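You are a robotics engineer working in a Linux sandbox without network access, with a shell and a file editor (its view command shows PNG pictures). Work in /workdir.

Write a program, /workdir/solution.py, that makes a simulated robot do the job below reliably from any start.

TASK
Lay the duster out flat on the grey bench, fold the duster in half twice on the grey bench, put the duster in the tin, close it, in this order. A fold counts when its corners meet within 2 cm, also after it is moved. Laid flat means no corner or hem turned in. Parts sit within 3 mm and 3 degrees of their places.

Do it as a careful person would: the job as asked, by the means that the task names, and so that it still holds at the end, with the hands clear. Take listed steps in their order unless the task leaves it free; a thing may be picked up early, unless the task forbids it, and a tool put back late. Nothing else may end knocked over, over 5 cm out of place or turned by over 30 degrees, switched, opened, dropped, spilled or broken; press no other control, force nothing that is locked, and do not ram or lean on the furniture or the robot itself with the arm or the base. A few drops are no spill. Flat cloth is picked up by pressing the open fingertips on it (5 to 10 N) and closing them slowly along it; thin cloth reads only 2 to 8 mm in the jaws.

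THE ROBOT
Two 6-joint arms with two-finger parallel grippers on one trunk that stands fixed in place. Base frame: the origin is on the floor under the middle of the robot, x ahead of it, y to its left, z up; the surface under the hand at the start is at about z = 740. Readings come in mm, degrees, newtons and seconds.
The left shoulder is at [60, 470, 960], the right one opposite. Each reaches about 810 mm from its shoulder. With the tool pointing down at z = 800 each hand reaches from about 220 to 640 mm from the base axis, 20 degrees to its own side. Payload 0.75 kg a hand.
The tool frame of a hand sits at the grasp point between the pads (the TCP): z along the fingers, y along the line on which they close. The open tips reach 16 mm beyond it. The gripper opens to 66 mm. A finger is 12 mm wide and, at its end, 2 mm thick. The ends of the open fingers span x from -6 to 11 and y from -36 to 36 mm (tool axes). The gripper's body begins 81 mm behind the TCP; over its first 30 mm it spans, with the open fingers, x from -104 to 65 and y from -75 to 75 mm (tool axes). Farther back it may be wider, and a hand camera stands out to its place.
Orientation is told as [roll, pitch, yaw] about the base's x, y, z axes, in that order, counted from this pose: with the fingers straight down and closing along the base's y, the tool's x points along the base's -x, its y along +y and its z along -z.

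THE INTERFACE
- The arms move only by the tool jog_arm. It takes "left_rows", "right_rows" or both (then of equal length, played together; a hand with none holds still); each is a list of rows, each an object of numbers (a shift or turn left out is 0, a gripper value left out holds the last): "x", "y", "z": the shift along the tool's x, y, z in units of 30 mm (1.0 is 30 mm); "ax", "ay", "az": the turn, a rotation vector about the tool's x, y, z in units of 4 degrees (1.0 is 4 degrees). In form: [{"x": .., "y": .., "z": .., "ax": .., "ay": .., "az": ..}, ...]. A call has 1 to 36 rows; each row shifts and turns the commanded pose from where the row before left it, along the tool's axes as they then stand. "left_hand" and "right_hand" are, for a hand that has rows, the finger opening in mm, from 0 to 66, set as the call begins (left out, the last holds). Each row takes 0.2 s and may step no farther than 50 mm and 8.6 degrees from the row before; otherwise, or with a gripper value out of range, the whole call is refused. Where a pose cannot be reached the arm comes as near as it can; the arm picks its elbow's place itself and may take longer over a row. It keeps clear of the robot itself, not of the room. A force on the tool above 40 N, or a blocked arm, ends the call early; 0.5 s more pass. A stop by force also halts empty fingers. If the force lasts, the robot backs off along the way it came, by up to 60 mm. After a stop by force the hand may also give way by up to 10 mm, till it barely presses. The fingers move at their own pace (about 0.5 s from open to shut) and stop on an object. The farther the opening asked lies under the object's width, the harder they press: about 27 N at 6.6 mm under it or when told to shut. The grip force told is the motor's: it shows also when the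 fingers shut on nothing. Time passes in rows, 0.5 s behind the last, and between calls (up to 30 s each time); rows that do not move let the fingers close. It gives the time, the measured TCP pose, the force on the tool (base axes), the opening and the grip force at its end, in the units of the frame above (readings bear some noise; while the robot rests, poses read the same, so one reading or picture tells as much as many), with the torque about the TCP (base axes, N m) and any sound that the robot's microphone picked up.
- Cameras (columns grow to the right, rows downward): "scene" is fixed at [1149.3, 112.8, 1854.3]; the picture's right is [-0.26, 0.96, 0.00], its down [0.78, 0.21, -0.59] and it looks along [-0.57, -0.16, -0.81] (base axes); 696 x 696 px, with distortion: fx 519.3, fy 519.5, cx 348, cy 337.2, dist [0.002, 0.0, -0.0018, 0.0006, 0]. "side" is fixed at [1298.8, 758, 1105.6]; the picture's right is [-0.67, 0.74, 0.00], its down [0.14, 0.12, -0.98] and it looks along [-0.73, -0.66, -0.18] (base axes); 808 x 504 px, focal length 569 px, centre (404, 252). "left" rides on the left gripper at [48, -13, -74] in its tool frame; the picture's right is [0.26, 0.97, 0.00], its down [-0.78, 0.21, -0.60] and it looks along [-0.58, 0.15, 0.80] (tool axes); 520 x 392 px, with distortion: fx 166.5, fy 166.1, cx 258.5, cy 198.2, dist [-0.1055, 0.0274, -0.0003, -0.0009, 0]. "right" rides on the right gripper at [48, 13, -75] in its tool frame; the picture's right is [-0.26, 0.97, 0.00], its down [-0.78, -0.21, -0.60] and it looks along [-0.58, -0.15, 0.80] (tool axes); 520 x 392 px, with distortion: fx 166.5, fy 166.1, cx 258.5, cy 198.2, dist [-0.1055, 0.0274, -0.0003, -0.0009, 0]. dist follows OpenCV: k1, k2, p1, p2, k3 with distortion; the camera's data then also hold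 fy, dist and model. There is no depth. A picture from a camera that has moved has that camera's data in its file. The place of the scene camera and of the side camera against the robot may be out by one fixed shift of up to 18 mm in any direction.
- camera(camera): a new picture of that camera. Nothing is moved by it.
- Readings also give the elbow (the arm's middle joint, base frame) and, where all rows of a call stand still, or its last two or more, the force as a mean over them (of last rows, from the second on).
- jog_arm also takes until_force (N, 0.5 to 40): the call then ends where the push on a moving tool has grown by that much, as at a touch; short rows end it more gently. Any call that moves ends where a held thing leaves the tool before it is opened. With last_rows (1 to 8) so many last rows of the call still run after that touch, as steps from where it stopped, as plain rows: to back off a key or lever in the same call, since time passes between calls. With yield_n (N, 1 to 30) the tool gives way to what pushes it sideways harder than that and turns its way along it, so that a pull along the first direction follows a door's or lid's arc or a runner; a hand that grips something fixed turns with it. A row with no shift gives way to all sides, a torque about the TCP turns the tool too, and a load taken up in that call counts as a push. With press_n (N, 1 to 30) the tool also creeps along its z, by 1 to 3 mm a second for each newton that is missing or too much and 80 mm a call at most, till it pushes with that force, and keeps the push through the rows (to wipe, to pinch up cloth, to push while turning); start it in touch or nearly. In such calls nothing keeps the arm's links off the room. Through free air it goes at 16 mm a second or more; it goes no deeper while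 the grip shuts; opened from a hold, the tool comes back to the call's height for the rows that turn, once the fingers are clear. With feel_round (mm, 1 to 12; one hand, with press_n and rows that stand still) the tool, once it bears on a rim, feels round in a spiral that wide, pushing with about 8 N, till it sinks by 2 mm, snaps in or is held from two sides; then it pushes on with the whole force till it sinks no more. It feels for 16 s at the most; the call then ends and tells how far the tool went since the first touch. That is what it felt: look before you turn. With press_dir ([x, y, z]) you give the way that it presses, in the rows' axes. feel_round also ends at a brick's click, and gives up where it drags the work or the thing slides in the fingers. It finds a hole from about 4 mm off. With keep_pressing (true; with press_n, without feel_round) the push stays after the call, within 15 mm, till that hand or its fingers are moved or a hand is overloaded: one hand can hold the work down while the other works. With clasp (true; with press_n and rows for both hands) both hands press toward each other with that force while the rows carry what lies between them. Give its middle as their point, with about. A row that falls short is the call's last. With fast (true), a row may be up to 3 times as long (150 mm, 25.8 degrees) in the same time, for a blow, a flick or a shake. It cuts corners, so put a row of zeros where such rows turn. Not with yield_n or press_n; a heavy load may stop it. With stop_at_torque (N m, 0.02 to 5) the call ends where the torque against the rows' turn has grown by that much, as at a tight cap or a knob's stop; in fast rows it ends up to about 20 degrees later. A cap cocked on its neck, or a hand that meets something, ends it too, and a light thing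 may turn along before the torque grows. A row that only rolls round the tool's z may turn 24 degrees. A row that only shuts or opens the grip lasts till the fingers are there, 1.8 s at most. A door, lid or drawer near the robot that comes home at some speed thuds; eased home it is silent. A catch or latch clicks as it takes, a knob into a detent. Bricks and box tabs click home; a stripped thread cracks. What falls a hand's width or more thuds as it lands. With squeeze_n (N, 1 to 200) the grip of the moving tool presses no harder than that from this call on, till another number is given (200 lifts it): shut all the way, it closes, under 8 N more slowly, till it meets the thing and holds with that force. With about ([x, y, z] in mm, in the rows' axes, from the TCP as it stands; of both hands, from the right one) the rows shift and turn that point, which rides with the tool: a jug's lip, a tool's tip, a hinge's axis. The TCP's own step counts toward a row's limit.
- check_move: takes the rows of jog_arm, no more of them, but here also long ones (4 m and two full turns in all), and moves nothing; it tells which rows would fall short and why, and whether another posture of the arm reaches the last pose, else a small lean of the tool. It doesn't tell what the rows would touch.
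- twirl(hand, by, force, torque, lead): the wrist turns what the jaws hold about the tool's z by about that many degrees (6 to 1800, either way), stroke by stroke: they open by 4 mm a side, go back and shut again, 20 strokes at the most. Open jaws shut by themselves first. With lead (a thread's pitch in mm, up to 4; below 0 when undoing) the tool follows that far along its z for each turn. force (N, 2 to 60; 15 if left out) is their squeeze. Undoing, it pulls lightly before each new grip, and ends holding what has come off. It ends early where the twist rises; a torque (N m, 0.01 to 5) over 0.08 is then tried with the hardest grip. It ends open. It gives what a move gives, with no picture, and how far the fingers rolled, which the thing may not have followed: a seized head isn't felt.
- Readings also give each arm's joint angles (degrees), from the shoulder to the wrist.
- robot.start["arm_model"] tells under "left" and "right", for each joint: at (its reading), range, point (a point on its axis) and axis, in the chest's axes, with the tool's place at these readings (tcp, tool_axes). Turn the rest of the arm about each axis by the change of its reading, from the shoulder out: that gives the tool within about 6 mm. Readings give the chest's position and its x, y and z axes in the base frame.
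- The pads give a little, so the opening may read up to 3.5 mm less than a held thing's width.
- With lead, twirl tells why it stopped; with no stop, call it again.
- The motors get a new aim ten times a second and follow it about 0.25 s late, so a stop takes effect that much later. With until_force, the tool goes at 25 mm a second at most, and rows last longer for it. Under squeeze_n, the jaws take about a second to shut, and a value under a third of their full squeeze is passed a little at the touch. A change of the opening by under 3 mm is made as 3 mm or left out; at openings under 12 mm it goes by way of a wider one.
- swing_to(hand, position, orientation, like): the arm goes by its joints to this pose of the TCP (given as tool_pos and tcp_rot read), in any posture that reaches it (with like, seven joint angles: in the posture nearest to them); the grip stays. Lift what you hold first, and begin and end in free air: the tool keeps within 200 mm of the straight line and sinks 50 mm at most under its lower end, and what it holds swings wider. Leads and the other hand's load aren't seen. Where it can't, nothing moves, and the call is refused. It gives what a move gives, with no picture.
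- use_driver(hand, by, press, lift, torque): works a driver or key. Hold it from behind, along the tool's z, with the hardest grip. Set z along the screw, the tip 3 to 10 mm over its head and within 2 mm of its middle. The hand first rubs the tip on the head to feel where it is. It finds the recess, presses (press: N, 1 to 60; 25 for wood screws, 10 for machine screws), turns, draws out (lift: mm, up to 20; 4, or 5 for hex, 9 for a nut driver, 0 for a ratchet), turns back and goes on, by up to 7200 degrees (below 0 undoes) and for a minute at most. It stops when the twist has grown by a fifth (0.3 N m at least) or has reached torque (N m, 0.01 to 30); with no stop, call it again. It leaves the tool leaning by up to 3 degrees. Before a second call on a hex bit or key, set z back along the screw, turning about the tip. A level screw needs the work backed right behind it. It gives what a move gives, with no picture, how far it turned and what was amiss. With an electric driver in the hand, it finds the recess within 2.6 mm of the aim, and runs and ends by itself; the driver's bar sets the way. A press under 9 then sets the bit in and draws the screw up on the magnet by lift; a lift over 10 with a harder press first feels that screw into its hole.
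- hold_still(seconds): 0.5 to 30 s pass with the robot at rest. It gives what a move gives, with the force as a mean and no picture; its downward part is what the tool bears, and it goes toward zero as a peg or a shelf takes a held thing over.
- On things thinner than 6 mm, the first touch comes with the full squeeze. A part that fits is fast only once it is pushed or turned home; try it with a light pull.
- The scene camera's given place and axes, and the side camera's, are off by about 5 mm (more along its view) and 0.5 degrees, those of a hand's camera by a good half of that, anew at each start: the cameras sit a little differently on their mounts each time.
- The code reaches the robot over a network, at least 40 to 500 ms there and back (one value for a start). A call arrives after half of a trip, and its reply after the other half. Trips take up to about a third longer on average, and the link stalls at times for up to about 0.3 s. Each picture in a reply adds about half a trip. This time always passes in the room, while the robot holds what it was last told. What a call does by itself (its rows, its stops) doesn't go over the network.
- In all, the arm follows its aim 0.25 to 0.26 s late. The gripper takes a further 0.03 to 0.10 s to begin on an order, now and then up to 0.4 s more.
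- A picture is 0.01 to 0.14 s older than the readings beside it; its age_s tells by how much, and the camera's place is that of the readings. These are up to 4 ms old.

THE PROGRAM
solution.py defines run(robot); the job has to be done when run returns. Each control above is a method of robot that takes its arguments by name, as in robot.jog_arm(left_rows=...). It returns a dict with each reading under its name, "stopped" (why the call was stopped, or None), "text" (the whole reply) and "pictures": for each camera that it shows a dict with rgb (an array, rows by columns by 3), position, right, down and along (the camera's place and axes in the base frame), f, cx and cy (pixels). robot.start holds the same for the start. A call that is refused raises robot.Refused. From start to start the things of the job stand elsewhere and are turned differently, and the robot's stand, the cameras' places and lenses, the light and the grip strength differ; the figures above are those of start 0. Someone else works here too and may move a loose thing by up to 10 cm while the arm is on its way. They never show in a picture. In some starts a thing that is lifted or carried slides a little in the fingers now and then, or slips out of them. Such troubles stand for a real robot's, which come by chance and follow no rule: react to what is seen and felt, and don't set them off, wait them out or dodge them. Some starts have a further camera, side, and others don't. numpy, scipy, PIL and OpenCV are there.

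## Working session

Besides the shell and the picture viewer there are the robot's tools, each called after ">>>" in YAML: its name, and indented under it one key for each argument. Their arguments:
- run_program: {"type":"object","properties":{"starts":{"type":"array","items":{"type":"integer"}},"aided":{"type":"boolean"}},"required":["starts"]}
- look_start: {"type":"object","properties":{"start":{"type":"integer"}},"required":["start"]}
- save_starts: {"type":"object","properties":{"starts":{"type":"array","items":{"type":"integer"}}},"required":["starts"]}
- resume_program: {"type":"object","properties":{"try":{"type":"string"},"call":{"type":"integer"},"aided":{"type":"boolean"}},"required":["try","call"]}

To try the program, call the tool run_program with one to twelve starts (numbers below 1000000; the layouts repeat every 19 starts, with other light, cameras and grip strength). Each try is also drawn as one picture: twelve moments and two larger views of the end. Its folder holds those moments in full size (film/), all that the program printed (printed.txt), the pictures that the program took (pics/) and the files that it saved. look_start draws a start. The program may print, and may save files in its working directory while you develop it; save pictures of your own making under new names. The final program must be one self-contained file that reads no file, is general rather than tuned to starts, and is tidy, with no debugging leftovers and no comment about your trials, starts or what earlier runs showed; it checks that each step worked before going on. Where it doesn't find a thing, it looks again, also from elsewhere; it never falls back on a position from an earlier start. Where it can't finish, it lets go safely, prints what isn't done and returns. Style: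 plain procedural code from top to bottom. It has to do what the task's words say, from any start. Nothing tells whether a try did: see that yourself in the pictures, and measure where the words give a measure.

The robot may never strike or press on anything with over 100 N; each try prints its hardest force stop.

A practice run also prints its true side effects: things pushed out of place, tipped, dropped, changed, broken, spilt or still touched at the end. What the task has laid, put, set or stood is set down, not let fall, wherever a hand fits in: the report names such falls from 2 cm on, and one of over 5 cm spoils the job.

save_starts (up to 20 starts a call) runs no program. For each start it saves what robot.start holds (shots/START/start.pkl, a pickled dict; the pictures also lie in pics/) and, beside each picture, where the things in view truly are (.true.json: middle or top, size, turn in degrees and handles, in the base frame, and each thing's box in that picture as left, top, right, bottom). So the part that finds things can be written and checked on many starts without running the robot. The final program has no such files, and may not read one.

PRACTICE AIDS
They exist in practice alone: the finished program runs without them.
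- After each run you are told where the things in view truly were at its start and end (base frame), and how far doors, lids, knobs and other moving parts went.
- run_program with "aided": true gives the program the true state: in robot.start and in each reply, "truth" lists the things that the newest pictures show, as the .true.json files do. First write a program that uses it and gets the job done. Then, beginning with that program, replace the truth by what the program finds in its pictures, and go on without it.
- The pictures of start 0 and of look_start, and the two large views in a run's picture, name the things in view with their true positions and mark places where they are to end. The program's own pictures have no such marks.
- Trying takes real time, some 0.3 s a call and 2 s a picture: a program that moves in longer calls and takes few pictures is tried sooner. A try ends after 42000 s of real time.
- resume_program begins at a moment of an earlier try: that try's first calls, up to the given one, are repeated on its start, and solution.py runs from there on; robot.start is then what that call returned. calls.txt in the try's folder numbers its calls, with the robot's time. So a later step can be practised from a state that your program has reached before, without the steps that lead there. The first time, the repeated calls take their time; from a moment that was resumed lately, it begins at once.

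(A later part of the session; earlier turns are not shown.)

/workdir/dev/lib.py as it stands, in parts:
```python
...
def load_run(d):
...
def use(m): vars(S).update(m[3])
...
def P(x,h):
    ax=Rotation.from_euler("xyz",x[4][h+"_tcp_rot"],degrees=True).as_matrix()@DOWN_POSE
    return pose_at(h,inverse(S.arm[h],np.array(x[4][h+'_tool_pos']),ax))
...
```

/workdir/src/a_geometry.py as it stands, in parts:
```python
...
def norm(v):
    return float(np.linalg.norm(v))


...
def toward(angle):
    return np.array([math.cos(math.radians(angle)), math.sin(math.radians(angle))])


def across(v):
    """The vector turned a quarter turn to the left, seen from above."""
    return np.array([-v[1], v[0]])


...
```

```bash
cd /workdir; diff dev/src_038/g_fold.py src/g_fold.py; diff dev/src_038/e_grips.py src/e_grips.py; python3 dev/f2.py 037 038
```

```text
6c6
< LAY = ((-135, 135, 0.4), (-130, 125, 0.5), (-110, 100, 0.6), (-70, 78, 0.8), (-20, 32, 1.0), (0, 11, 1.0))
---
> LAY = ((-135, 135, 0.4), (-135, 114, 0.5), (-55, 82, 0.8), (-22, 44, 1.0), (0, 11, 1.0))
8a9
> BITE = 2.05                             # the least opening that tells of four layers in the jaws
17c18
< def lay_down(paths):
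---
> def lay_down(paths, quick):
19c20
<     move({hand: path[:-3] for hand, path in paths.items()}, 14.0)
---
>     trail_down({hand: path[:-3] for hand, path in paths.items()}, quick)
67c68
<     if not pinch(poses, 9.0, 1, within=4.0):
---
>     if not pinch(poses, 9.0, 1, 6.0):
72c73
<     held = lay_down({hand: [within_reach(hand, pose) for pose in first_fold_path(poses[hand], start, end)] for hand in HANDS})
---
>     held = lay_down({hand: [within_reach(hand, pose) for pose in first_fold_path(poses[hand], start, end)] for hand in HANDS}, 2)
104,120c105,117
<     uneven = np.polyval(sum(np.polyfit(*end.T, 1) for end in ends), [-50.0, 50.0])
<     note("uneven", uneven)
<     return abs(uneven).max() < 16
< 
< 
< def grip_ridge(strip, insets):
<     """Pinches the strip on its crease, which moves both layers, and lifts and draws it till a ridge stands right across
<     its middle. The jaws then slide along the ridge, so that it cannot topple, and shut on it. Tells whether they hold it evenly."""
<     hand, inward = "left", toward(strip[2])
<     move({hand: (above(strip[:2] - 30 * inward, 120.0), grip_axes(strip[2]))}, 40.0, {hand: OPEN})
<     strip = see_box(look(hand), strip)
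<     if strip is None or not is_sized(strip, HALF - 2, DUSTER - 2, 8.5):
<         return False
<     mark("ridge")
<     for inset in insets:
<         pose = above(strip[:2] - (strip[3] / 2 - inset) * inward, 0.0), grip_axes(strip[2])
<         if pinch({hand: pose}, 9.0, 1, within=2.5):
---
>     left, right = (np.polyval(np.polyfit(*end.T, 1), [-50.0, 50.0]) for end in ends)
>     note("uneven", left + right, left - right)
>     return abs(left + right).max() < 16 and np.mean(left - right) < 182
> 
> 
> def pinch_crease(strip):
>     """Pinches the strip in the middle of its crease, where both layers move together, again if the bite is thin.
>     The fingertips land from within, in case the crease stands up. Gives the pose of the pinch, or None."""
>     hand = "left"
>     for inset, least in ((1.0, BITE), (-1.0, BITE), (3.0, BITE), (1.0, HOLDS)):
>         move({hand: (above(strip[:2] - 30 * toward(strip[2]), 120.0), grip_axes(strip[2]))}, 40.0, {hand: OPEN})
>         strip = see_box(look(hand), strip)
>         if strip is None or not is_sized(strip, HALF - 2, DUSTER - 4, 10.0):
122c119,132
<     else:
---
>         mark("ridge")
>         inward, width = toward(strip[2]), max(strip[3], HALF - 2)
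>         pose = above(strip[:2] + (strip[3] / 2 - width + inset) * inward, 0.0), grip_axes(strip[2])
>         if pinch({hand: pose}, 9.0, 1, 6.0, {hand: np.r_[0.3 * inward, 1.0]}) and S.arm[hand].gap > least:
>             return pose
>         still([hand], 2, {hand: OPEN})
>     return None
> 
> 
> def grip_ridge(strip):
>     """Lifts and draws the strip by its crease till a ridge stands right across its middle. The jaws then slide along
>     the ridge, so that it cannot topple, and shut on it. Tells whether they hold it evenly."""
>     hand, pose = "left", pinch_crease(strip)
>     if pose is None:
123a134
>     inward = unit(-pose[1][:2, 0])
140,141c151,152
<     pull_apart(ends, middle + np.outer([1.0, -1.0], (HALF + 3) * unit(ends[0] - ends[1])), 20.0)
<     return see_strip()
---
>     goals = middle + np.outer([1.0, -1.0], (HALF + 3) * unit(ends[0] - ends[1]))
>     return see_strip() if pull_apart(ends, goals, 18.0, 0.2) else None
160,161c171,175
<     for inset in (1.0, -2.0, 1.0):
<         if grip_ridge(strip, inset + 3.0 * np.arange(3)):
---
>     for attempt in range(3):
>         strip = straighten_strip() if attempt else strip
>         if strip is None:
>             break
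>         if grip_ridge(strip):
164c178
<             return see_packet(end[2]) if lay_down({hand: [raised(hand, 120.0)] + path}) else None
---
>             return see_packet(end[2]) if lay_down({hand: [raised(hand, 120.0)] + path}, 2) else None
166,168d179
<         strip = straighten_strip()
<         if strip is None:
<             break
232c243
<     S.things["tin"] = tin = fit_thing("tin", tin, view)[0]
---
>     S.things["tin"] = tin = fit_thing("tin", tin, view, loose=True)[0]
254c265
<         if see_closely("right", "tin"):
---
>         if see_closely("right", "tin") is not None:
259c270
<     return holds("right") and lay_down({"right": tin_path()[1:]}) and lies_in_tin()
---
>     return holds("right") and lay_down({"right": tin_path()[1:]}, 0) and lies_in_tin()
68c68
<     for _ in range(3):
---
>     for last in (False, True):
76,78c76,79
<         aims = {hand: shifted(aims[hand], -0.8 * miss) for hand, miss in misses.items() if norm(miss) > within}
<         if not aims or any(joints_for(hand, aim, 0.5) is None for hand, aim in aims.items()):
<             break
---
>         aims = {hand: shifted(aims[hand], -0.7 * miss) for hand, miss in misses.items() if norm(miss) > within}
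>         if last or not aims or any(joints_for(hand, aim, 0.5) is None for hand, aim in aims.items()):
>             return
>         move({hand: raised(hand, 25.0) for hand in aims}, 15.0)
82,85c83,85
<     """Rolls the pressing hands till both fingertips bear alike, as the torque tells."""
<     for _ in range(4):
<         axes = {hand: unit(np.cross(aim_of(hand)[1][:, 1], UP)) for hand in hands}
<         uneven = {hand: S.arm[hand].moment @ axes[hand] for hand in hands}
---
>     """Rolls the pressing hands, by small steps, till both fingertips bear alike, as the torque tells."""
>     for _ in range(6):
>         uneven = {hand: float(S.arm[hand].moment @ aim_of(hand)[1][:, 0]) for hand in hands}
87,91c87,90
<         goals = {hand: [turned(aim_of(hand), axes[hand] * np.clip(2.4 * moment, -0.9, 0.9))] * 2
<                  for hand, moment in uneven.items() if abs(moment) > 0.13}
<         if not goals:
<             break
<         move(goals, touching=True, **pressing(goals, force))
---
>         rows = {hand: [{"ax": float(np.clip(0.5 * moment, -0.2, 0.2))}, {}] for hand, moment in uneven.items() if abs(moment) > 0.13}
>         if not rows:
>             return
>         take(S.robot.jog_arm(**{hand + "_rows": rows[hand] for hand in rows}, **pressing(rows, force)))
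98c97
< def pinch(poses, force=8.0, tries=2, within=8.0):
---
> def pinch(poses, force=8.0, tries=2, within=8.0, ways_up=None):
102c101
<         touch_down(empty, force, {hand: SPAN for hand in empty}, within)
---
>         touch_down(empty, force, {hand: SPAN for hand in empty}, within, ways_up)
173a173,182
> 
> 
> def trail_down(paths, quick):
>     """Carries hanging cloth along the paths, down to the bench. The hands pass so many poses before the last
>     quickly and from rest, so that the lower hem lands pointing back and is not tucked under."""
>     move({hand: path[:-1 - quick] + [path[-2 - quick]] * min(quick, 3) for hand, path in paths.items()}, 16.0)
>     note("lay", quick, *tell_heights(), quiet=True)
>     if quick:
>         move({hand: path[-1 - quick:-1] for hand, path in paths.items()}, 140.0, fast=True)
>     move({hand: path[-1] for hand, path in paths.items()}, 9.0)
037_start0 @201 strip [5 5] top16 |203 box[117. 240.] pinch[2.2] grip@222 2.9 [  3   4 157 160 160 163] => PACKET 12
037_start6 @128 strip [26 49] top20 => PACKET 272
037_start6 @289 strip [196 226] top32 => PACKET 327
037_start6 @342 strip [1 5] top10 |344 box[121. 244.] pinch[2.2] grip@366 2.9 [  2   2 164 164 166 166] => PACKET 9
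037_start8 @181 strip [2 3] top8 |183 box[120. 243.] pinch[1.9] grip@204 2.5 [  1   5 196 196 199 199] => PACKET 83
037_start9 @387 strip [4 8] top9 |389 box[120. 241.] ...
037_start13 @130 strip [ 4 10] top16 |132 box[120. 243.] pinch[2.8] grip@152 3.1 [  3   4 163 163 167 167] => PACKET 12
037_start15 @312 strip [3 9] top16 |314 box[120. 242.] pinch[2.2] grip@333 2.8 [  6   8 155 155 160 160] ...
037_start16 @134 strip [ 5 11] top16 |136 box[121. 244.] pinch[2.5] grip@163 2.9 [  1   4 162 162 166 166] => PACKET 12
037_start16 @365 strip [1 4] top19 |367 box[119. 246.] ...
038_start2 @138 strip [5 6] top11 |140 box[122. 245.] pinch[3.1] grip@163 2.9 [  1   4 164 164 167 167] unev[-0.  2.] => PACKET 13
038_start4 @231 strip [5 6] top9 |233 box[122. 241.] pinch[1.4] grip@249 1.7 [  4   6 208 211 214 216] unev[ 140. -178.] |279 box[119. 244.] pinch[2.2] grip@297 2.5 [  2   8 159 160 165 166] unev[-4.  3.] => PACKET 18
038_start7 @248 strip [3 7] top10 |250 box[122. 244.] pinch[2.2] grip@270 3.3 [  1   2 163 164 164 165] unev[ 4. -5.] => PACKET 8
038_start9 @308 strip [10 16] top20 |310 box[114. 245.] pinch[2.0] grip@337 2.3 [ 21  54 106 117 160 171] unev[ 42. -69.] |366 box[117. 235.] pinch[2.0] grip@388 2.3 [ 45  50  85 124 125 167] unev[ 16. -35.] |417 box[106. 238.] => PACKET 241
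038_start11 @166 strip [ 2 14] top21 |168 box[121. 242.] pinch[0.0] pinch[2.4] grip@202 2.4 [  2   6 157 159 160 162] unev[ 2. -6.] => PACKET 46
038_start14 @175 strip [196 231] top22 => PACKET 326
038_start14 @231 strip [40 43] top6 |233 box[122. 245.] pinch[2.2] grip@251 2.6 [ 40  44 157 165 165 168] unev[ 0. -2.] => PACKET 55
038_start17 @145 strip [ 7 41] top21 |147 box[117. 244.] pinch[1.8] grip@160 2.2 [ 27  28 180 188 204 210] unev[22. 20.] |189 box[124. 240.] pinch[1.8] grip@214 2.4 [ 37 111 154 178 211 218] unev[ 13. -20.] => PACKET 233
038_start18 @180 strip [4 7] top8 |182 box[120. 246.] pinch[1.4] grip@205 0.0 [  4  11 237 239 245 247] |234 box[121. 250.] pinch[1.8] grip@249 1.8 [ 16  38 168 179 205 215] unev[15. -0.] => PACKET 125
```

```bash
cd /workdir; cat dev/lib.py | head -70; cat dev/t32.py; cat dev/f2.py
```

```text
import glob, pickle, json, sys, time
from PIL import Image
for f in sorted(glob.glob('/workdir/src/*.py')): exec(compile(open(f).read(), f, 'exec'))
np.set_printoptions(precision=1, suppress=True, linewidth=200)
def load_start(st):
    s = pickle.load(open(f'/workdir/shots/{st}/start.pkl', 'rb'))
    S.arm = {h: load_arm(h, s) for h in HANDS}; S.scene_error = np.zeros(6)
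    T = {t['name']: t for t in json.load(open(f'/workdir/shots/{st}/pics/000_scene.true.json'))['things']}
    return s, {'bench': np.r_[T['grey bench']['top'][:2], 0.], 'lid': np.r_[T['blue lid']['centre'][:2], T['blue lid']['yaw']], 'tin': np.r_[T['tin']['centre'][:2], T['tin']['yaw']]}
def diff(a, b): return None if a is None else np.r_[a[:2]-b[:2], wrap(a[2]-b[2], 90)]
def u8(im): return (np.clip(im*190, 0, 255)).astype(np.uint8)
def sheet(L, cols, name='m'):
    h = max(i.shape[0] for i in L); w = max(i.shape[1] for i in L); out = np.zeros((h*math.ceil(len(L)/cols), w*cols, 3), np.uint8)
    for k, i in enumerate(L): out[k//cols*h:k//cols*h+i.shape[0], k%cols*w:k%cols*w+i.shape[1]] = i
    Image.fromarray(out).save(f'/workdir/pics/{name}.png')
def load_run(d):
    d = f'/workdir/runs/{d}'; log = pickle.load(open(d + '/log.pkl', 'rb'))
    files = sorted(f for f in glob.glob(d + '/pics/*.png') if not f.split('/')[-1].startswith('000_'))
    k = len(files) - sum(len(e[4]['pictures']) for e in log if e[0] == 'call')
    for e in log:
        if e[0] == 'call':
            for c, p in e[4]['pictures'].items():
                p['file'] = files[k] if k < len(files) else None; k += 1
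    return log
def pic(e):
    c, p = next(iter(e[4]['pictures'].items())); return c, dict(p, rgb=np.array(Image.open(p['file']).convert('RGB')))
def view_of(e): return make_view(*pic(e))
def use(m): vars(S).update(m[3])
def label(im, t, y=14):
    im = np.ascontiguousarray(im); cv2.putText(im, t, (3, y), 0, 0.45, (255, 0, 0), 1); return im
def P(x,h):
    ax=Rotation.from_euler("xyz",x[4][h+"_tcp_rot"],degrees=True).as_matrix()@DOWN_POSE
    return pose_at(h,inverse(S.arm[h],np.array(x[4][h+'_tool_pos']),ax))
def trace(run,a,b,hands=HANDS):
    log=load_run(run); use([e for e in log if e[0]=='mark'][0])
    for e in log:
        if e[0]=='call' and a<=e[1]<=b:
            if e[2]=='camera':
                d=[t for t in e[4].get('truth') or [] if t['name']=='duster']
                print(e[1],'cam',e[3]['camera'],np.array(d[0]['own_corners']).astype(int).tolist() if d else '')
            else:
                print(e[1],f"{e[4]['time']:.0f}s",*[f"{h[0]} {P(e,h)[0]-[0,0,740]} yaw{heading(-P(e,h)[1][:,0]):.0f} z{P(e,h)[1][:2,2]*57} F{e[4][h+'_wrist_force'][2]:.0f} g{e[4][h+'_finger_gap']}" for h in hands], e[4]['stopped'] or '', [l for l in e[4]['text'].split('\n') if ':' not in l or 'row' in l] or '')
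exec(open('/workdir/dev/lib.py').read())
np.set_printoptions(precision=1, suppress=True, linewidth=200)
for run,a in [('038_start4',233),('038_start18',182),('037_start8',183),('038_start2',140),('038_start7',250),('037_start13',132),('038_start11',168)]:
    log=load_run(run); use([e for e in log if e[0]=='mark'][0]); print('==',run,a); box=None; s=''
    for e in log:
        if e[0]=='note' and e[1]==a and e[2][0]=='box': box=e[2][2]
        if e[0]=='note' and e[1]>a and e[2][0]=='landed': print(s); s=''
        if e[0]=='note' and e[1]>a and e[2][0]=='level': break
        if e[0]=='call' and e[1]>a and e[2]=='jog_arm':
            p,ax=P(e,'left'); inw=toward(box[2]); d=p[:2]-(box[:2]-box[3]/2*inw)
            s+=f" ({d@inw:4.1f} {d@across(inw):4.1f} z{p[2]-740:4.1f}{'P' if 'press_n' in e[3] else ' '})"
# usage: f2.py RUN...  -> one line per second-fold attempt
exec(open('/workdir/dev/lib.py').read())
def sp(T):
    C=np.array(T['duster']['own_corners']); D=np.linalg.norm(C[:,None]-C[None],axis=2); return np.sort(D[np.triu_indices(4,1)]).round().astype(int)
for run in sys.argv[1:]:
  for d in sorted(glob.glob(f'/workdir/runs/{run}*'),key=lambda d:int(d.split('start')[-1])):
    try: log=pickle.load(open(d+'/log.pkl','rb'))
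    except Exception: continue
    line=None
    for e in log:
        if e[0]=='mark' and e[2]=='strip':
            if line: print(line)
            line=f"{d.split('/')[-1]} @{e[1]} strip {sp(e[4])[:2]} top{e[4]['duster']['top_z']-740:.0f}"
        elif line and e[0]=='note':
            a=e[2]
            if a[0]=='box': line+=f" |{e[1]} box{a[2][3:].round()}"
            if a[0]=='pinch': line+=f" pinch{a[1]}"
            if a[0]=='gripped': line+=f" grip@{e[1]} {a[1]} {a[2] if len(a)>2 else ''}"
            if a[0]=='uneven': line+=f" unev{a[1].round()}"
        elif line and e[0]=='mark' and e[2]=='packet':
            print(line,'=> PACKET',sp(e[4])[-1]); line=None
    if line: print(line,'...')
```

```bash
cd /workdir; cat > dev/t40.py <<'E'
exec(open('/workdir/dev/lib.py').read())
np.set_printoptions(precision=2, suppress=True, linewidth=220)
for run in sys.argv[1:]:
  for d in sorted(glob.glob(f'/workdir/runs/{run}*'),key=lambda d:int(d.split('start')[-1])):
    try: log=load_run(d.split('/')[-1])
    except Exception: continue
    ms=[e for e in log if e[0]=='mark']
    if not any(m[2]=='ridge' for m in ms): continue
    use(ms[0]); 
    gaps=[g for e in log if e[0]=='note' and e[2][0]=='pinch' for g in e[2][1]]
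    print('==',d.split('/')[-1],'all pinches',gaps)
    calls={e[1]:e for e in log if e[0]=='call'}
    box=None; on=False
    for e in log:
        if e[0]=='note' and e[2][0]=='box': box=e[2][2]
        if e[0]=='mark' and e[2]=='ridge': on=True; s=f'  @{e[1]} box {box[:3].round()} {box[3:].round()}'
        if on and e[0]=='note' and e[2][0]=='level': s+=f' m{e[2][1]}'
        if on and e[0]=='call' and e[2]=='jog_arm' and ('press_n' in e[3] or e[3].get('left_hand')==0.0) and 'left_rows' in e[3]:
            p,ax=P(e,'left'); inw=toward(box[2]); dd=p[:2]-(box[:2]-box[3]/2*inw)
            if len(e[3]['left_rows'])>=6 or 'left_hand' in e[3]:
                s+=f" [{dd@inw:4.1f} {dd@across(inw):4.1f} z{p[2]-740:4.1f} lean{ax[:2,2]@inw*57:.1f} roll{ax[2,1]*57:.1f} F{e[4]['left_wrist_force'][2]:.0f} g{e[4]['left_finger_gap']}]"
        if on and e[0]=='note' and e[2][0]=='pinch': print(s); on=False
E
python3 dev/t40.py 037 038 039
```

```text
(no output)
```

```bash
cd /workdir; ls runs/039_start20; python3 -c "
exec(open('/workdir/dev/lib.py').read())
log=load_run('039_start20')
"
```

```text
calls.txt
film.png
log.pkl
printed.txt
solution.pyTraceback (most recent call last):
  File "<string>", line 3, in <module>
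    log=load_run('039_start20')
  File "<string>", line 23, in load_run
IndexError: list index out of range
```

```bash
cd /workdir; sed -i 's/files\[k\] if k < len(files) else None/files[k] if 0 <= k < len(files) else None/' dev/lib.py; python3 dev/t40.py 037 038 039
```

```text
== 037_start0 all pinches [2.4, 1.2, 1.9, 2.2, 2.2, 1.9, 2.4, 2.2, 4.1, 3.6, 1.7, 1.7, 14.9, 2.4, 2.2]
  @203 box [399.  36.   0.] [117. 240.] [ 3.2 -0.1 z 0.4 lean0.2 roll-0.1 F12 g56.4] m0.30 m-0.18 m0.41 m-0.26 [ 6.2 -4.0 z 0.3 lean0.5 roll-0.5 F10 g6.7] [ 3.6 -0.5 z 0.4 lean0.1 roll-0.0 F2 g2.2]
== 037_start6 all pinches [1.5, 2.0, 1.7, 0.0, 1.7, 1.5, 1.3, 1.7, 2.0, 1.8, 2.1, 1.8, 0.0, 0.0, 1.7, 2.0, 2.2]
  @344 box [395.  37.  -1.] [121. 244.] [ 3.7 -3.3 z 2.2 lean0.6 roll-0.9 F13 g56.0] [ 3.5  1.3 z 2.2 lean0.8 roll-0.8 F15 g56.0] m0.47 m0.00 [ 5.1 -3.0 z 1.5 lean1.2 roll-0.5 F11 g7.3] [ 2.8 -3.0 z 3.6 lean0.6 roll-0.6 F-3 g2.2]
== 037_start8 all pinches [1.9, 1.9, 2.2, 1.6, 1.9, 1.9, 1.9, 2.2, 2.8, 2.5, 2.8, 1.6, 2.2, 1.6, 1.6]
  @183 box [394.  33.   1.] [120. 243.] [ 3.8  1.4 z-0.2 lean0.5 roll-0.1 F11 g56.1] m0.32 m-0.14 m0.33 m-0.22 [ 8.0 -4.7 z-0.2 lean1.0 roll-0.7 F8 g6.2] [ 4.9 -1.0 z 0.6 lean0.5 roll-0.3 F1 g1.9]
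== 037_start9 all pinches [2.0, 0.0, 0.0, 0.0, 2.3, 0.0, 0.0, 2.6, 0.0, 8.2, 3.3, 0.0, 0.0, 1.7, 2.3, 2.0, 2.6, 4.6, 2.0, 2.0, 2.0, 2.0, 2.0]
== 037_start13 all pinches [1.9, 2.2, 2.2, 1.6, 2.8, 3.4, 1.9, 2.5, 3.1, 1.9, 2.5, 2.8, 2.8, 2.8]
  @132 box [390.  34.   1.] [120. 243.] [ 0.8 -0.8 z 1.0 lean-0.2 roll-0.6 F12 g56.1] m0.37 m-0.22 m0.38 m-0.24 [ 5.6 -5.8 z 1.1 lean0.5 roll-1.1 F0 g7.8] [ 3.0 -2.3 z 5.3 lean-0.1 roll-0.5 F-3 g2.8]
== 037_start15 all pinches [2.2, 1.6, 1.6, 2.4, 1.7, 1.8, 1.8, 1.8, 2.2, 2.4, 2.2, 1.6, 2.2, 1.8, 1.7, 1.7, 2.2]
  @314 box [395.  36.   2.] [120. 242.] [ 4.2  0.3 z-0.1 lean0.3 roll-0.3 F14 g56.5] m0.49 m-0.21 m0.38 m-0.26 [ 7.5 -3.3 z-0.4 lean0.7 roll-0.8 F10 g6.1] [ 5.3 -1.0 z-0.4 lean0.4 roll-0.6 F1 g2.2]
== 037_start16 all pinches [0.0, 1.5, 2.2, 2.0, 2.1, 2.5, 9.1, 1.5, 3.2, 2.2, 2.2, 2.2, 2.1, 2.1, 2.0]
  @136 box [402.  43.  -0.] [121. 244.] [ 4.1 -3.0 z 3.0 lean0.7 roll-0.9 F13 g56.3] [ 0.7 -0.3 z 2.9 lean0.2 roll-0.7 F13 g56.4] m0.39 m-0.19 m0.35 m-0.25 [ 6.1 -3.4 z 2.9 lean0.6 roll-1.1 F2 g5.5] [ 5.0 -3.8 z 8.5 lean0.1 roll-0.6 F-2 g2.5]
== 038_start2 all pinches [2.6, 1.1, 2.0, 1.8, 2.2, 3.1]
  @140 box [396.  36.  -0.] [122. 245.] [ 3.2 -1.4 z 1.8 lean0.3 roll-0.2 F14 g56.3] [ 3.0 -4.8 z 2.2 lean0.8 roll-1.0 F11 g56.3] [-0.3  2.8 z 1.9 lean0.5 roll-0.5 F12 g56.3] m0.38 m-0.09 [ 3.2 -3.8 z 1.6 lean1.3 roll-0.7 F10 g6.4] [ 2.1 -2.9 z 2.0 lean0.6 roll-0.5 F-3 g3.1]
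== 038_start4 all pinches [0.0, 1.7, 2.0, 0.0, 2.0, 1.7, 1.7, 2.0, 1.4, 2.2]
  @233 box [402.  37.  -0.] [122. 241.] [ 2.1 -0.9 z 0.4 lean0.3 roll-0.2 F12 g56.0] m0.33 m-0.18 m0.33 m-0.27 [ 9.3 -2.2 z 0.4 lean0.7 roll-0.5 F11 g6.7] [ 5.8  1.6 z 0.9 lean0.1 roll0.3 F-1 g1.4]
  @279 box [379.  22.  11.] [119. 244.] [-2.0  0.5 z 0.4 lean0.1 roll0.0 F11 g56.0] m0.16 m-0.17 m0.46 m-0.05 [ 1.0 -7.3 z 0.4 lean0.6 roll-0.5 F11 g7.3] [-2.3  1.4 z 0.9 lean-0.1 roll0.1 F0 g2.2]
== 038_start7 all pinches [9.6, 1.5, 1.9, 1.9, 0.0, 1.9, 1.9, 1.9, 1.9, 1.9, 2.2, 2.2]
  @250 box [388.  34.  -0.] [122. 244.] [ 3.5 -3.1 z 0.2 lean0.1 roll-0.6 F11 g56.6] [ 0.4 -0.3 z-0.0 lean0.7 roll-0.7 F13 g56.6] m0.47 m-0.02 [ 3.9 -4.1 z-0.1 lean1.2 roll-0.3 F4 g5.9] [ 6.1 -5.4 z14.3 lean1.1 roll-1.2 F-2 g2.2]
== 038_start9 all pinches [2.0, 0.0, 0.0, 0.0, 2.0, 2.6, 2.3, 2.0, 2.3, 2.0, 1.7, 2.0, 2.0, 2.0, 0.0, 2.0]
  @310 box [401.  39.   0.] [114. 245.] [ 4.9 -3.6 z 0.1 lean0.9 roll-0.6 F11 g56.4] [-1.5  0.0 z 0.4 lean0.2 roll-0.8 F12 g56.4] [ 0.5  0.3 z 0.3 lean0.4 roll-0.5 F14 g56.4] m0.48 m0.05 [ 5.4 -4.6 z 0.1 lean1.2 roll-0.4 F2 g7.6] [ 6.7 -5.6 z13.6 lean1.0 roll-1.1 F-3 g2.0]
  @366 box [353.  54.  16.] [117. 235.] [ 0.5 -6.1 z 0.4 lean0.6 roll-0.9 F12 g56.8] [-3.9  0.4 z-0.0 lean0.2 roll-0.6 F13 g56.8] m0.50 m0.01 [-2.5 -4.4 z 0.1 lean0.5 roll-0.6 F2 g7.6] [-0.6 -4.2 z12.2 lean0.1 roll-0.6 F-2 g2.0]
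== 038_start11 all pinches [2.1, 2.1, 2.1, 1.8, 1.8, 2.1, 0.0, 2.4, 2.1, 1.8, 1.8, 1.8, 1.8, 1.8, 1.8, 5.9, 2.1, 1.8]
  @168 box [402.  36.   3.] [121. 242.] [ 2.1  0.8 z 2.0 lean0.5 roll-0.8 F14 g56.3] m0.51 m-0.16 m0.41 m-0.31 [ 6.3 -3.3 z 1.7 lean1.1 roll-1.5 F10 g5.9] [ 2.8  2.0 z 1.8 lean0.7 roll-0.9 F1 g0.0]
== 038_start14 all pinches [1.9, 10.8, 2.2, 2.2, 1.9, 1.9, 0.0, 1.9, 1.7, 1.9, 2.2, 3.6, 3.6, 0.0, 2.2, 1.2, 1.9, 1.2, 1.9, 2.4]
  @233 box [398.  42.   1.] [122. 245.] [ 1.2 -0.1 z 1.2 lean0.2 roll-0.3 F12 g56.4] m0.38 m-0.14 m0.35 m-0.25 [ 7.1 -5.6 z 1.4 lean0.9 roll-1.0 F2 g6.7] [ 5.3 -4.0 z 7.6 lean0.4 roll-0.9 F-3 g2.2]
== 038_start17 all pinches [5.0, 2.2, 1.8, 1.9, 1.8, 1.8, 2.2, 2.0, 1.9, 2.0, 1.9, 2.2]
  @147 box [401.  33.   2.] [117. 244.] [ 0.7  0.6 z 2.7 lean0.1 roll-0.1 F10 g55.4] m-0.13 [ 1.9 -0.3 z 2.6 lean0.5 roll-0.2 F9 g14.0] [-0.6  2.9 z 7.7 lean-0.0 roll0.5 F-3 g1.8]
  @189 box [374.  59.   4.] [124. 240.] [ 1.3 -12.7 z 2.7 lean0.6 roll-1.2 F14 g56.3] [-1.5 -8.6 z 2.7 lean0.4 roll-1.0 F12 g56.3] m0.41 m-0.17 m0.43 m-0.38 [ 2.5 -10.3 z 2.6 lean0.8 roll-1.4 F9 g8.4] [ 1.9 -9.2 z 6.2 lean0.3 roll-0.5 F-0 g1.8]
== 038_start18 all pinches [15.1, 1.4, 4.3, 1.8, 2.2, 1.8, 1.4, 1.4, 1.8, 1.8, 1.1, 0.0, 2.9, 1.8, 2.2, 2.2, 5.4, 2.2, 1.8, 2.5]
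  @182 box [398.  39.   1.] [120. 246.] [ 2.9 -4.1 z 0.8 lean0.5 roll-0.6 F12 g56.2] [ 0.9  0.9 z 0.8 lean0.2 roll-0.7 F15 g56.2] m0.52 m-0.21 m0.46 m-0.20 [ 5.7 -6.3 z 0.7 lean1.0 roll-1.5 F9 g7.2] [ 3.7 -3.0 z 0.9 lean0.3 roll-0.8 F0 g1.4]
  @234 box [381.  29.   7.] [121. 250.] [-1.8 -2.4 z 0.7 lean0.3 roll-0.5 F14 g56.5] m0.51 m0.01 [ 0.1 -6.7 z 0.5 lean0.6 roll-0.4 F3 g6.5] [-0.2 -3.0 z11.6 lean0.2 roll-0.7 F-3 g1.8]
== 039_start19 all pinches [2.6, 2.2, 2.1, 2.5, 2.2, 1.9, 2.0, 2.1, 2.7, 2.5, 2.0, 1.8, 2.5, 1.5, 2.6, 2.0, 2.0, 2.4]
  @278 box [400.  42.   3.] [120. 239.] [ 4.3 -2.6 z-2.6 lean0.8 roll-0.7 F14 g56.3] m-0.50 m-0.24 m0.03 [ 4.8 -2.3 z-3.2 lean0.9 roll0.4 F3 g7.2] [ 4.4 -3.0 z11.1 lean0.8 roll0.3 F-2 g2.7]
  @311 box [367.  35.   3.] [120. 235.] [ 1.3 -2.2 z-2.7 lean0.2 roll-0.7 F13 g56.7] m-0.39 m-0.10 [ 2.1 -3.4 z-3.4 lean0.4 roll0.1 F11 g6.7] [-1.3  1.1 z-0.1 lean-0.4 roll1.2 F-3 g2.5]
== 039_start20 all pinches [1.7, 1.3, 2.3, 1.7, 0.0, 1.7, 1.7, 1.7, 2.0, 2.0, 1.7, 1.7, 1.7, 2.0, 2.0]
  @327 box [395.  48.   1.] [122. 243.] [ 3.4 -1.5 z 0.8 lean0.3 roll-0.5 F14 g55.8] m-0.18 m0.04 [ 3.7 -2.3 z 1.4 lean0.4 roll-0.5 F5 g5.6] [ 3.8 -2.1 z15.8 lean0.4 roll-0.5 F-2 g2.0]
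  @354 box [379.  46.   4.] [121. 245.] [ 0.3 -1.5 z 1.0 lean-0.2 roll-0.5 F13 g56.1] m-0.12 [ 0.2 -2.7 z 0.9 lean-0.1 roll-0.6 F11 g5.9] [-2.3  2.0 z 4.3 lean-0.6 roll0.5 F-2 g2.0]
== 039_start21 all pinches [2.3, 1.6, 1.8, 1.8, 1.6, 2.1, 2.3]
  @266 box [397.  34.  -0.] [117. 245.] [-0.4 -1.3 z 0.0 lean0.3 roll-0.3 F13 g56.4] m-0.36 m0.01 [ 0.2 -3.6 z-0.1 lean0.9 roll-0.2 F9 g6.9] [-3.4  1.9 z 0.7 lean-0.1 roll1.4 F-2 g2.3]
== 039_start22 all pinches [1.8, 1.8, 1.6, 2.2, 2.0, 1.6, 2.0, 1.8, 1.6, 1.6, 1.6, 1.8, 0.0, 2.0, 2.2, 2.0, 2.4, 2.0, 2.4]
  @238 box [400.  41.   2.] [121. 240.] [ 5.2 -2.6 z-0.2 lean0.8 roll-0.7 F12 g55.8] m-0.33 m-0.21 m0.08 [ 5.1 -3.9 z-0.4 lean0.8 roll0.1 F2 g7.6] [ 3.8 -1.7 z12.7 lean0.4 roll0.6 F-2 g1.6]
  @268 box [388.  34.   8.] [119. 239.] [ 0.4 -2.8 z-0.2 lean0.1 roll-0.6 F11 g55.8] m-0.35 m-0.16 m0.02 [ 0.7 -4.5 z-0.5 lean0.1 roll0.0 F10 g7.0] [-1.7  0.9 z 0.4 lean-0.5 roll1.5 F-3 g1.6]
  @279 box [381.  38.  11.] [115. 233.] [-4.7 -1.2 z-0.3 lean0.1 roll-0.3 F14 g56.2] m-0.51 m0.17 m-0.09 [-4.2 -2.2 z-0.7 lean0.5 roll-0.1 F3 g7.4] [-4.4 -1.8 z13.9 lean0.5 roll0.1 F-3 g1.6]
  @307 box [376.  33.   7.] [118. 246.] [ 0.2 -1.4 z-0.2 lean0.6 roll-0.3 F13 g55.8] m-0.43 m0.02 [ 0.5 -2.2 z-0.2 lean0.4 roll0.1 F10 g6.0] [-2.4  4.0 z 1.0 lean-0.2 roll1.7 F-3 g1.8]
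  @317 box [365.  36.  15.] [114. 234.] [-4.6  0.5 z-0.4 lean0.4 roll0.0 F13 g56.4] m-0.41 m0.18 m0.15 m-0.10 [-4.0 -1.4 z-0.5 lean0.5 roll-0.3 F2 g6.6] [-4.6 -0.1 z13.3 lean0.4 roll0.0 F-3 g0.0]
== 039_start24 all pinches [0.0, 0.0, 2.1, 0.0, 2.1, 0.0, 0.0, 0.0, 1.5, 0.0, 2.1, 1.7, 2.7, 2.1, 0.0, 1.7, 2.1, 1.7, 2.7, 2.3, 1.7, 2.1, 1.9, 2.5, 2.1, 1.9, 2.1]
  @466 box [397.  36.  -0.] [120. 239.] [ 3.6 -1.7 z-3.2 lean0.6 roll-0.4 F14 g56.1] m-0.35 m-0.09 [ 5.1 -3.0 z-3.6 lean1.0 roll-0.0 F12 g6.1] [ 1.0  1.1 z-2.8 lean0.1 roll1.0 F-2 g2.1]
== 039_start25 all pinches [1.9, 1.6, 1.8, 1.8, 2.1, 2.2]
  @124 box [396.  41.   2.] [119. 242.] [ 0.8 -1.5 z-0.7 lean-0.1 roll-0.3 F14 g56.7] m-0.37 m0.08 [ 1.7 -2.3 z-0.8 lean0.3 roll0.1 F10 g6.9] [-2.3  2.8 z 1.0 lean-0.5 roll1.2 F-2 g2.1]
  @156 box [371.  40.  -3.] [119. 240.] [ 2.0 -1.2 z-0.6 lean0.3 roll-0.2 F12 g56.7] m-0.37 m0.14 m0.04 [ 1.9 -3.2 z-0.3 lean0.8 roll-0.1 F4 g5.8] [ 1.7 -2.7 z13.8 lean0.7 roll0.1 F-2 g2.2]
== 039_start26 all pinches [2.2, 1.6, 1.9, 1.6, 2.1, 1.8, 1.9, 1.9, 1.8, 1.6, 1.6, 1.6, 2.3, 1.9, 1.5, 2.1]
  @368 box [397.  41.   2.] [119. 243.] [ 0.1 -0.6 z-1.6 lean0.2 roll-0.2 F13 g55.7] m-0.23 m0.10 [-0.4 -3.2 z-1.6 lean0.3 roll-0.3 F10 g7.6] [-3.6  2.6 z-0.4 lean-0.3 roll1.1 F-3 g1.6]
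  @378 box [389.  48.   2.] [118. 233.] [-1.6 -2.1 z-2.0 lean0.1 roll-0.6 F10 g55.1] m0.28 m0.10 [-2.7 -7.4 z-1.7 lean0.2 roll-2.0 F12 g6.5] [-6.2 -0.7 z-0.5 lean-0.5 roll-0.3 F-3 g1.6]
  @406 box [377.  57.  -5.] [118. 242.] [ 1.2  0.5 z-1.5 lean0.3 roll-0.1 F14 g55.9] m-0.23 m0.07 [ 1.3  0.3 z-1.5 lean0.4 roll0.0 F11 g7.8] [-1.8  5.0 z 1.8 lean-0.3 roll1.4 F-2 g2.3]
  @439 box [363.  50.  -1.] [121. 235.] [ 2.1 -0.9 z-1.4 lean0.1 roll-0.3 F15 g56.3] m-0.37 m-0.07 [ 3.1 -2.4 z-1.1 lean0.3 roll0.0 F4 g7.5] [ 2.7 -1.3 z13.2 lean0.2 roll0.1 F-2 g1.9]
== 039_start27 all pinches [2.0, 0.0, 1.4, 1.7, 2.2, 1.7, 2.2, 2.2, 2.5, 2.0, 2.2, 2.2, 0.0, 1.7, 0.0, 1.7]
  @247 box [394.  40.   0.] [120. 245.] [ 3.7 -0.6 z-1.1 lean0.5 roll-0.3 F12 g56.3] m-0.40 m-0.21 m0.15 m0.14 m-0.13 [ 5.2 -3.5 z-1.2 lean1.0 roll-0.3 F1 g6.4] [ 3.9 -2.3 z12.4 lean0.6 roll0.0 F-2 g2.2]
== 039_start28 all pinches [2.3, 0.0, 1.5, 2.3, 1.9, 2.3, 1.9, 1.5, 1.9, 1.5, 1.5, 1.5, 2.7, 1.5]
  @303 box [394.  37.  -1.] [120. 242.] [ 0.8 -3.4 z-1.3 lean0.6 roll-0.5 F13 g56.6] m-0.46 m0.07 [ 1.1 -4.9 z-1.9 lean0.6 roll-0.0 F10 g6.8] [-2.9  0.1 z 0.4 lean-0.3 roll1.0 F-2 g1.5]
  @332 box [378.  34.  -2.] [119. 244.] [ 2.3 -0.3 z-1.3 lean0.3 roll-0.3 F13 g56.2] m-0.42 m0.09 [ 3.4 -2.0 z-1.8 lean1.1 roll-0.0 F9 g6.8] [ 0.1  2.4 z-0.0 lean0.1 roll1.0 F-2 g1.5]
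  @361 box [373.  33.  -8.] [117. 240.] [-0.9 -1.8 z-1.3 lean0.4 roll-0.3 F13 g56.2] m-0.37 m0.13 [-0.8 -2.9 z-1.7 lean0.5 roll0.1 F3 g6.5] [-1.4 -3.1 z14.1 lean0.4 roll0.1 F-3 g1.5]
== 039_start29 all pinches [2.2, 2.2, 2.2, 2.2, 3.4, 1.7, 2.0, 2.2, 1.7, 2.2, 2.0, 1.7]
  @252 box [393.  39.  -0.] [120. 240.] [ 0.7 -0.9 z-1.4 lean-0.1 roll-0.5 F13 g56.3] m-0.49 m-0.14 m0.18 m-0.42 m0.16 m0.16 [ 3.4 -4.6 z-1.2 lean0.6 roll-0.2 F4 g6.2] [ 3.4 -4.8 z13.0 lean0.6 roll-0.3 F-3 g2.2]
== 039_start30 all pinches [1.9, 1.9, 2.1, 1.9, 1.9, 1.9, 2.1]
  @197 box [399.  41.   1.] [117. 243.] [-2.3 -1.0 z-1.3 lean0.3 roll-0.3 F13 g56.1] m-0.04 [-2.2 -2.0 z-1.5 lean0.4 roll-0.4 F11 g6.3] [-5.3  3.3 z-0.1 lean-0.3 roll0.8 F-2 g2.1]
```

```bash
cd /workdir; cat > dev/t41.py <<'E'
exec(open('/workdir/dev/lib.py').read())
np.set_printoptions(precision=1, suppress=True, linewidth=220)
def sp(T):
    C=np.array(T['duster']['own_corners']); D=np.linalg.norm(C[:,None]-C[None],axis=2); return np.sort(D[np.triu_indices(4,1)]).round().astype(int)
for run in sys.argv[1:]:
  for d in sorted(glob.glob(f'/workdir/runs/{run}*'),key=lambda d:int(d.split('start')[-1])):
    try: log=pickle.load(open(d+'/log.pkl','rb'))
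    except Exception: continue
    T=None
    for e in log:
        if e[0]=='mark' and 'duster' in e[4]: T=e[4]
        if e[0]=='note' and e[2][0]=='packet':
            C=np.array(T['duster']['own_corners'])
            print(d.split('/')[-1], e[1], 'tin ' if C[0,1]<-100 else 'bench', *e[2][1:], sp(T), 'top',T['duster']['top_z']-740, (C-C.mean(0)).round().astype(int).tolist())
E
python3 dev/t41.py 03; python3 - <<'E'
import pickle
log=pickle.load(open('/workdir/runs/039_start30/log.pkl','rb'))
print([e for e in log if e[0]=='mark'][-1][4]['duster'])
E
cat runs/039_start30/printed.txt
```

```text
038_start2 171 bench [126.4 126.1] 0.92 [ 3  4  5  8 12 13] top 13.0 [[0, 0, 1], [-3, 4, 1], [0, 4, 0], [2, -8, -1]]
038_start2 196 tin  [122.9 127.9] 0.96 [ 3  4  5  7 11 11] top 15.0 [[0, 0, 1], [-4, 3, 0], [0, 4, 0], [4, -6, -1]]
038_start4 305 bench [130.3 133.8] 0.87 [ 8  9 11 11 15 18] top 15.0 [[0, 7, 1], [-7, 3, -1], [-2, -4, -1], [9, -5, 2]]
038_start4 331 tin  [129.2 128.2] 0.95 [ 8  9  9  9 10 15] top 18.0 [[1, 4, -1], [-7, 0, -1], [-1, -4, -1], [8, 0, 2]]
038_start7 278 bench [124.2 122.6] 0.95 [2 2 3 6 7 8] top 16.0 [[4, -2, 1], [-2, 2, 1], [0, 2, 0], [-2, 0, -1]]
038_start7 302 tin  [123.9 126.3] 0.96 [1 4 5 5 5 7] top 17.0 [[1, 0, 1], [-3, 2, 0], [1, 1, 0], [0, -4, -1]]
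038_start11 210 bench [162.7 131.9] 0.80 [ 9 10 15 32 42 46] top 23.0 [[-4, 12, -1], [-13, 10, -1], [17, -24, 1], [0, 2, 0]]
038_start14 259 bench [137.  143.4] 0.78 [23 25 27 36 47 55] top 44.0 [[1, 11, -4], [-12, 7, 18], [28, -11, -14], [-16, -7, 0]]
038_start18 257 bench [153.1 158.7] 0.73 [ 50  58  73  76 109 125] top 60.0 [[22, 46, 0], [46, 2, 0], [-26, 14, 0], [-44, -60, 0]]
039_start21 293 bench [125.7 129.4] 0.94 [ 2  3  5  5  8 10] top 11.0 [[1, 0, 1], [-3, 3, 0], [-2, 1, 0], [5, -3, -1]]
039_start21 321 tin  [124.6 125.9] 0.96 [1 3 4 4 5 6] top 19.0 [[0, 1, 1], [-2, 2, 0], [0, -2, -1], [2, -2, -1]]
039_start25 182 bench [127.5 132. ] 0.90 [ 5  6  8  9 14 16] top 19.0 [[1, 5, 0], [-4, 6, -1], [2, -9, -1], [2, -1, 1]]
039_start25 210 tin  [128.1 125.3] 0.95 [ 7  7 10 10 16 17] top 23.0 [[4, 4, 0], [-2, 7, 0], [-4, -10, 0], [2, -2, 2]]
039_start27 275 bench [142.  126.5] 0.84 [ 4  5  6 45 49 51] top 27.0 [[-8, 10, 1], [-12, 8, 0], [-8, 4, 0], [28, -22, -1]]
039_start29 282 bench [132.4 134. ] 0.81 [ 7  8 14 16 20 22] top 23.0 [[2, -14, 0], [6, 1, 1], [0, 6, 0], [-8, 6, 0]]
039_start30 223 bench [121.2 118.2] 0.90 [ 5  6  6 14 16 19] top 34.0 [[0, 7, -1], [-2, 2, -1], [1, -12, -1], [2, 3, 3]]
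039_start30 251 tin  [124.8 120. ] 0.94 [ 4  7  8 16 22 23] top 39.0 [[2, 8, -1], [-1, 1, -1], [-2, -15, -1], [2, 6, 3]]
{'name': 'duster', 'centre': [412.0, -241.0, 751.0], 'corners': [[355.0, -291.0, 747.0], [451.0, -309.0, 757.0], [475.0, -189.0, 745.0], [352.0, -173.0, 745.0]], 'top_z': 779.0, 'own_corners': [[475.0, -189.0, 745.0], [472.0, -196.0, 745.0], [470.0, -212.0, 745.0], [475.0, -191.0, 749.0]], 'lies_open': 0.26}
wall 3402
```

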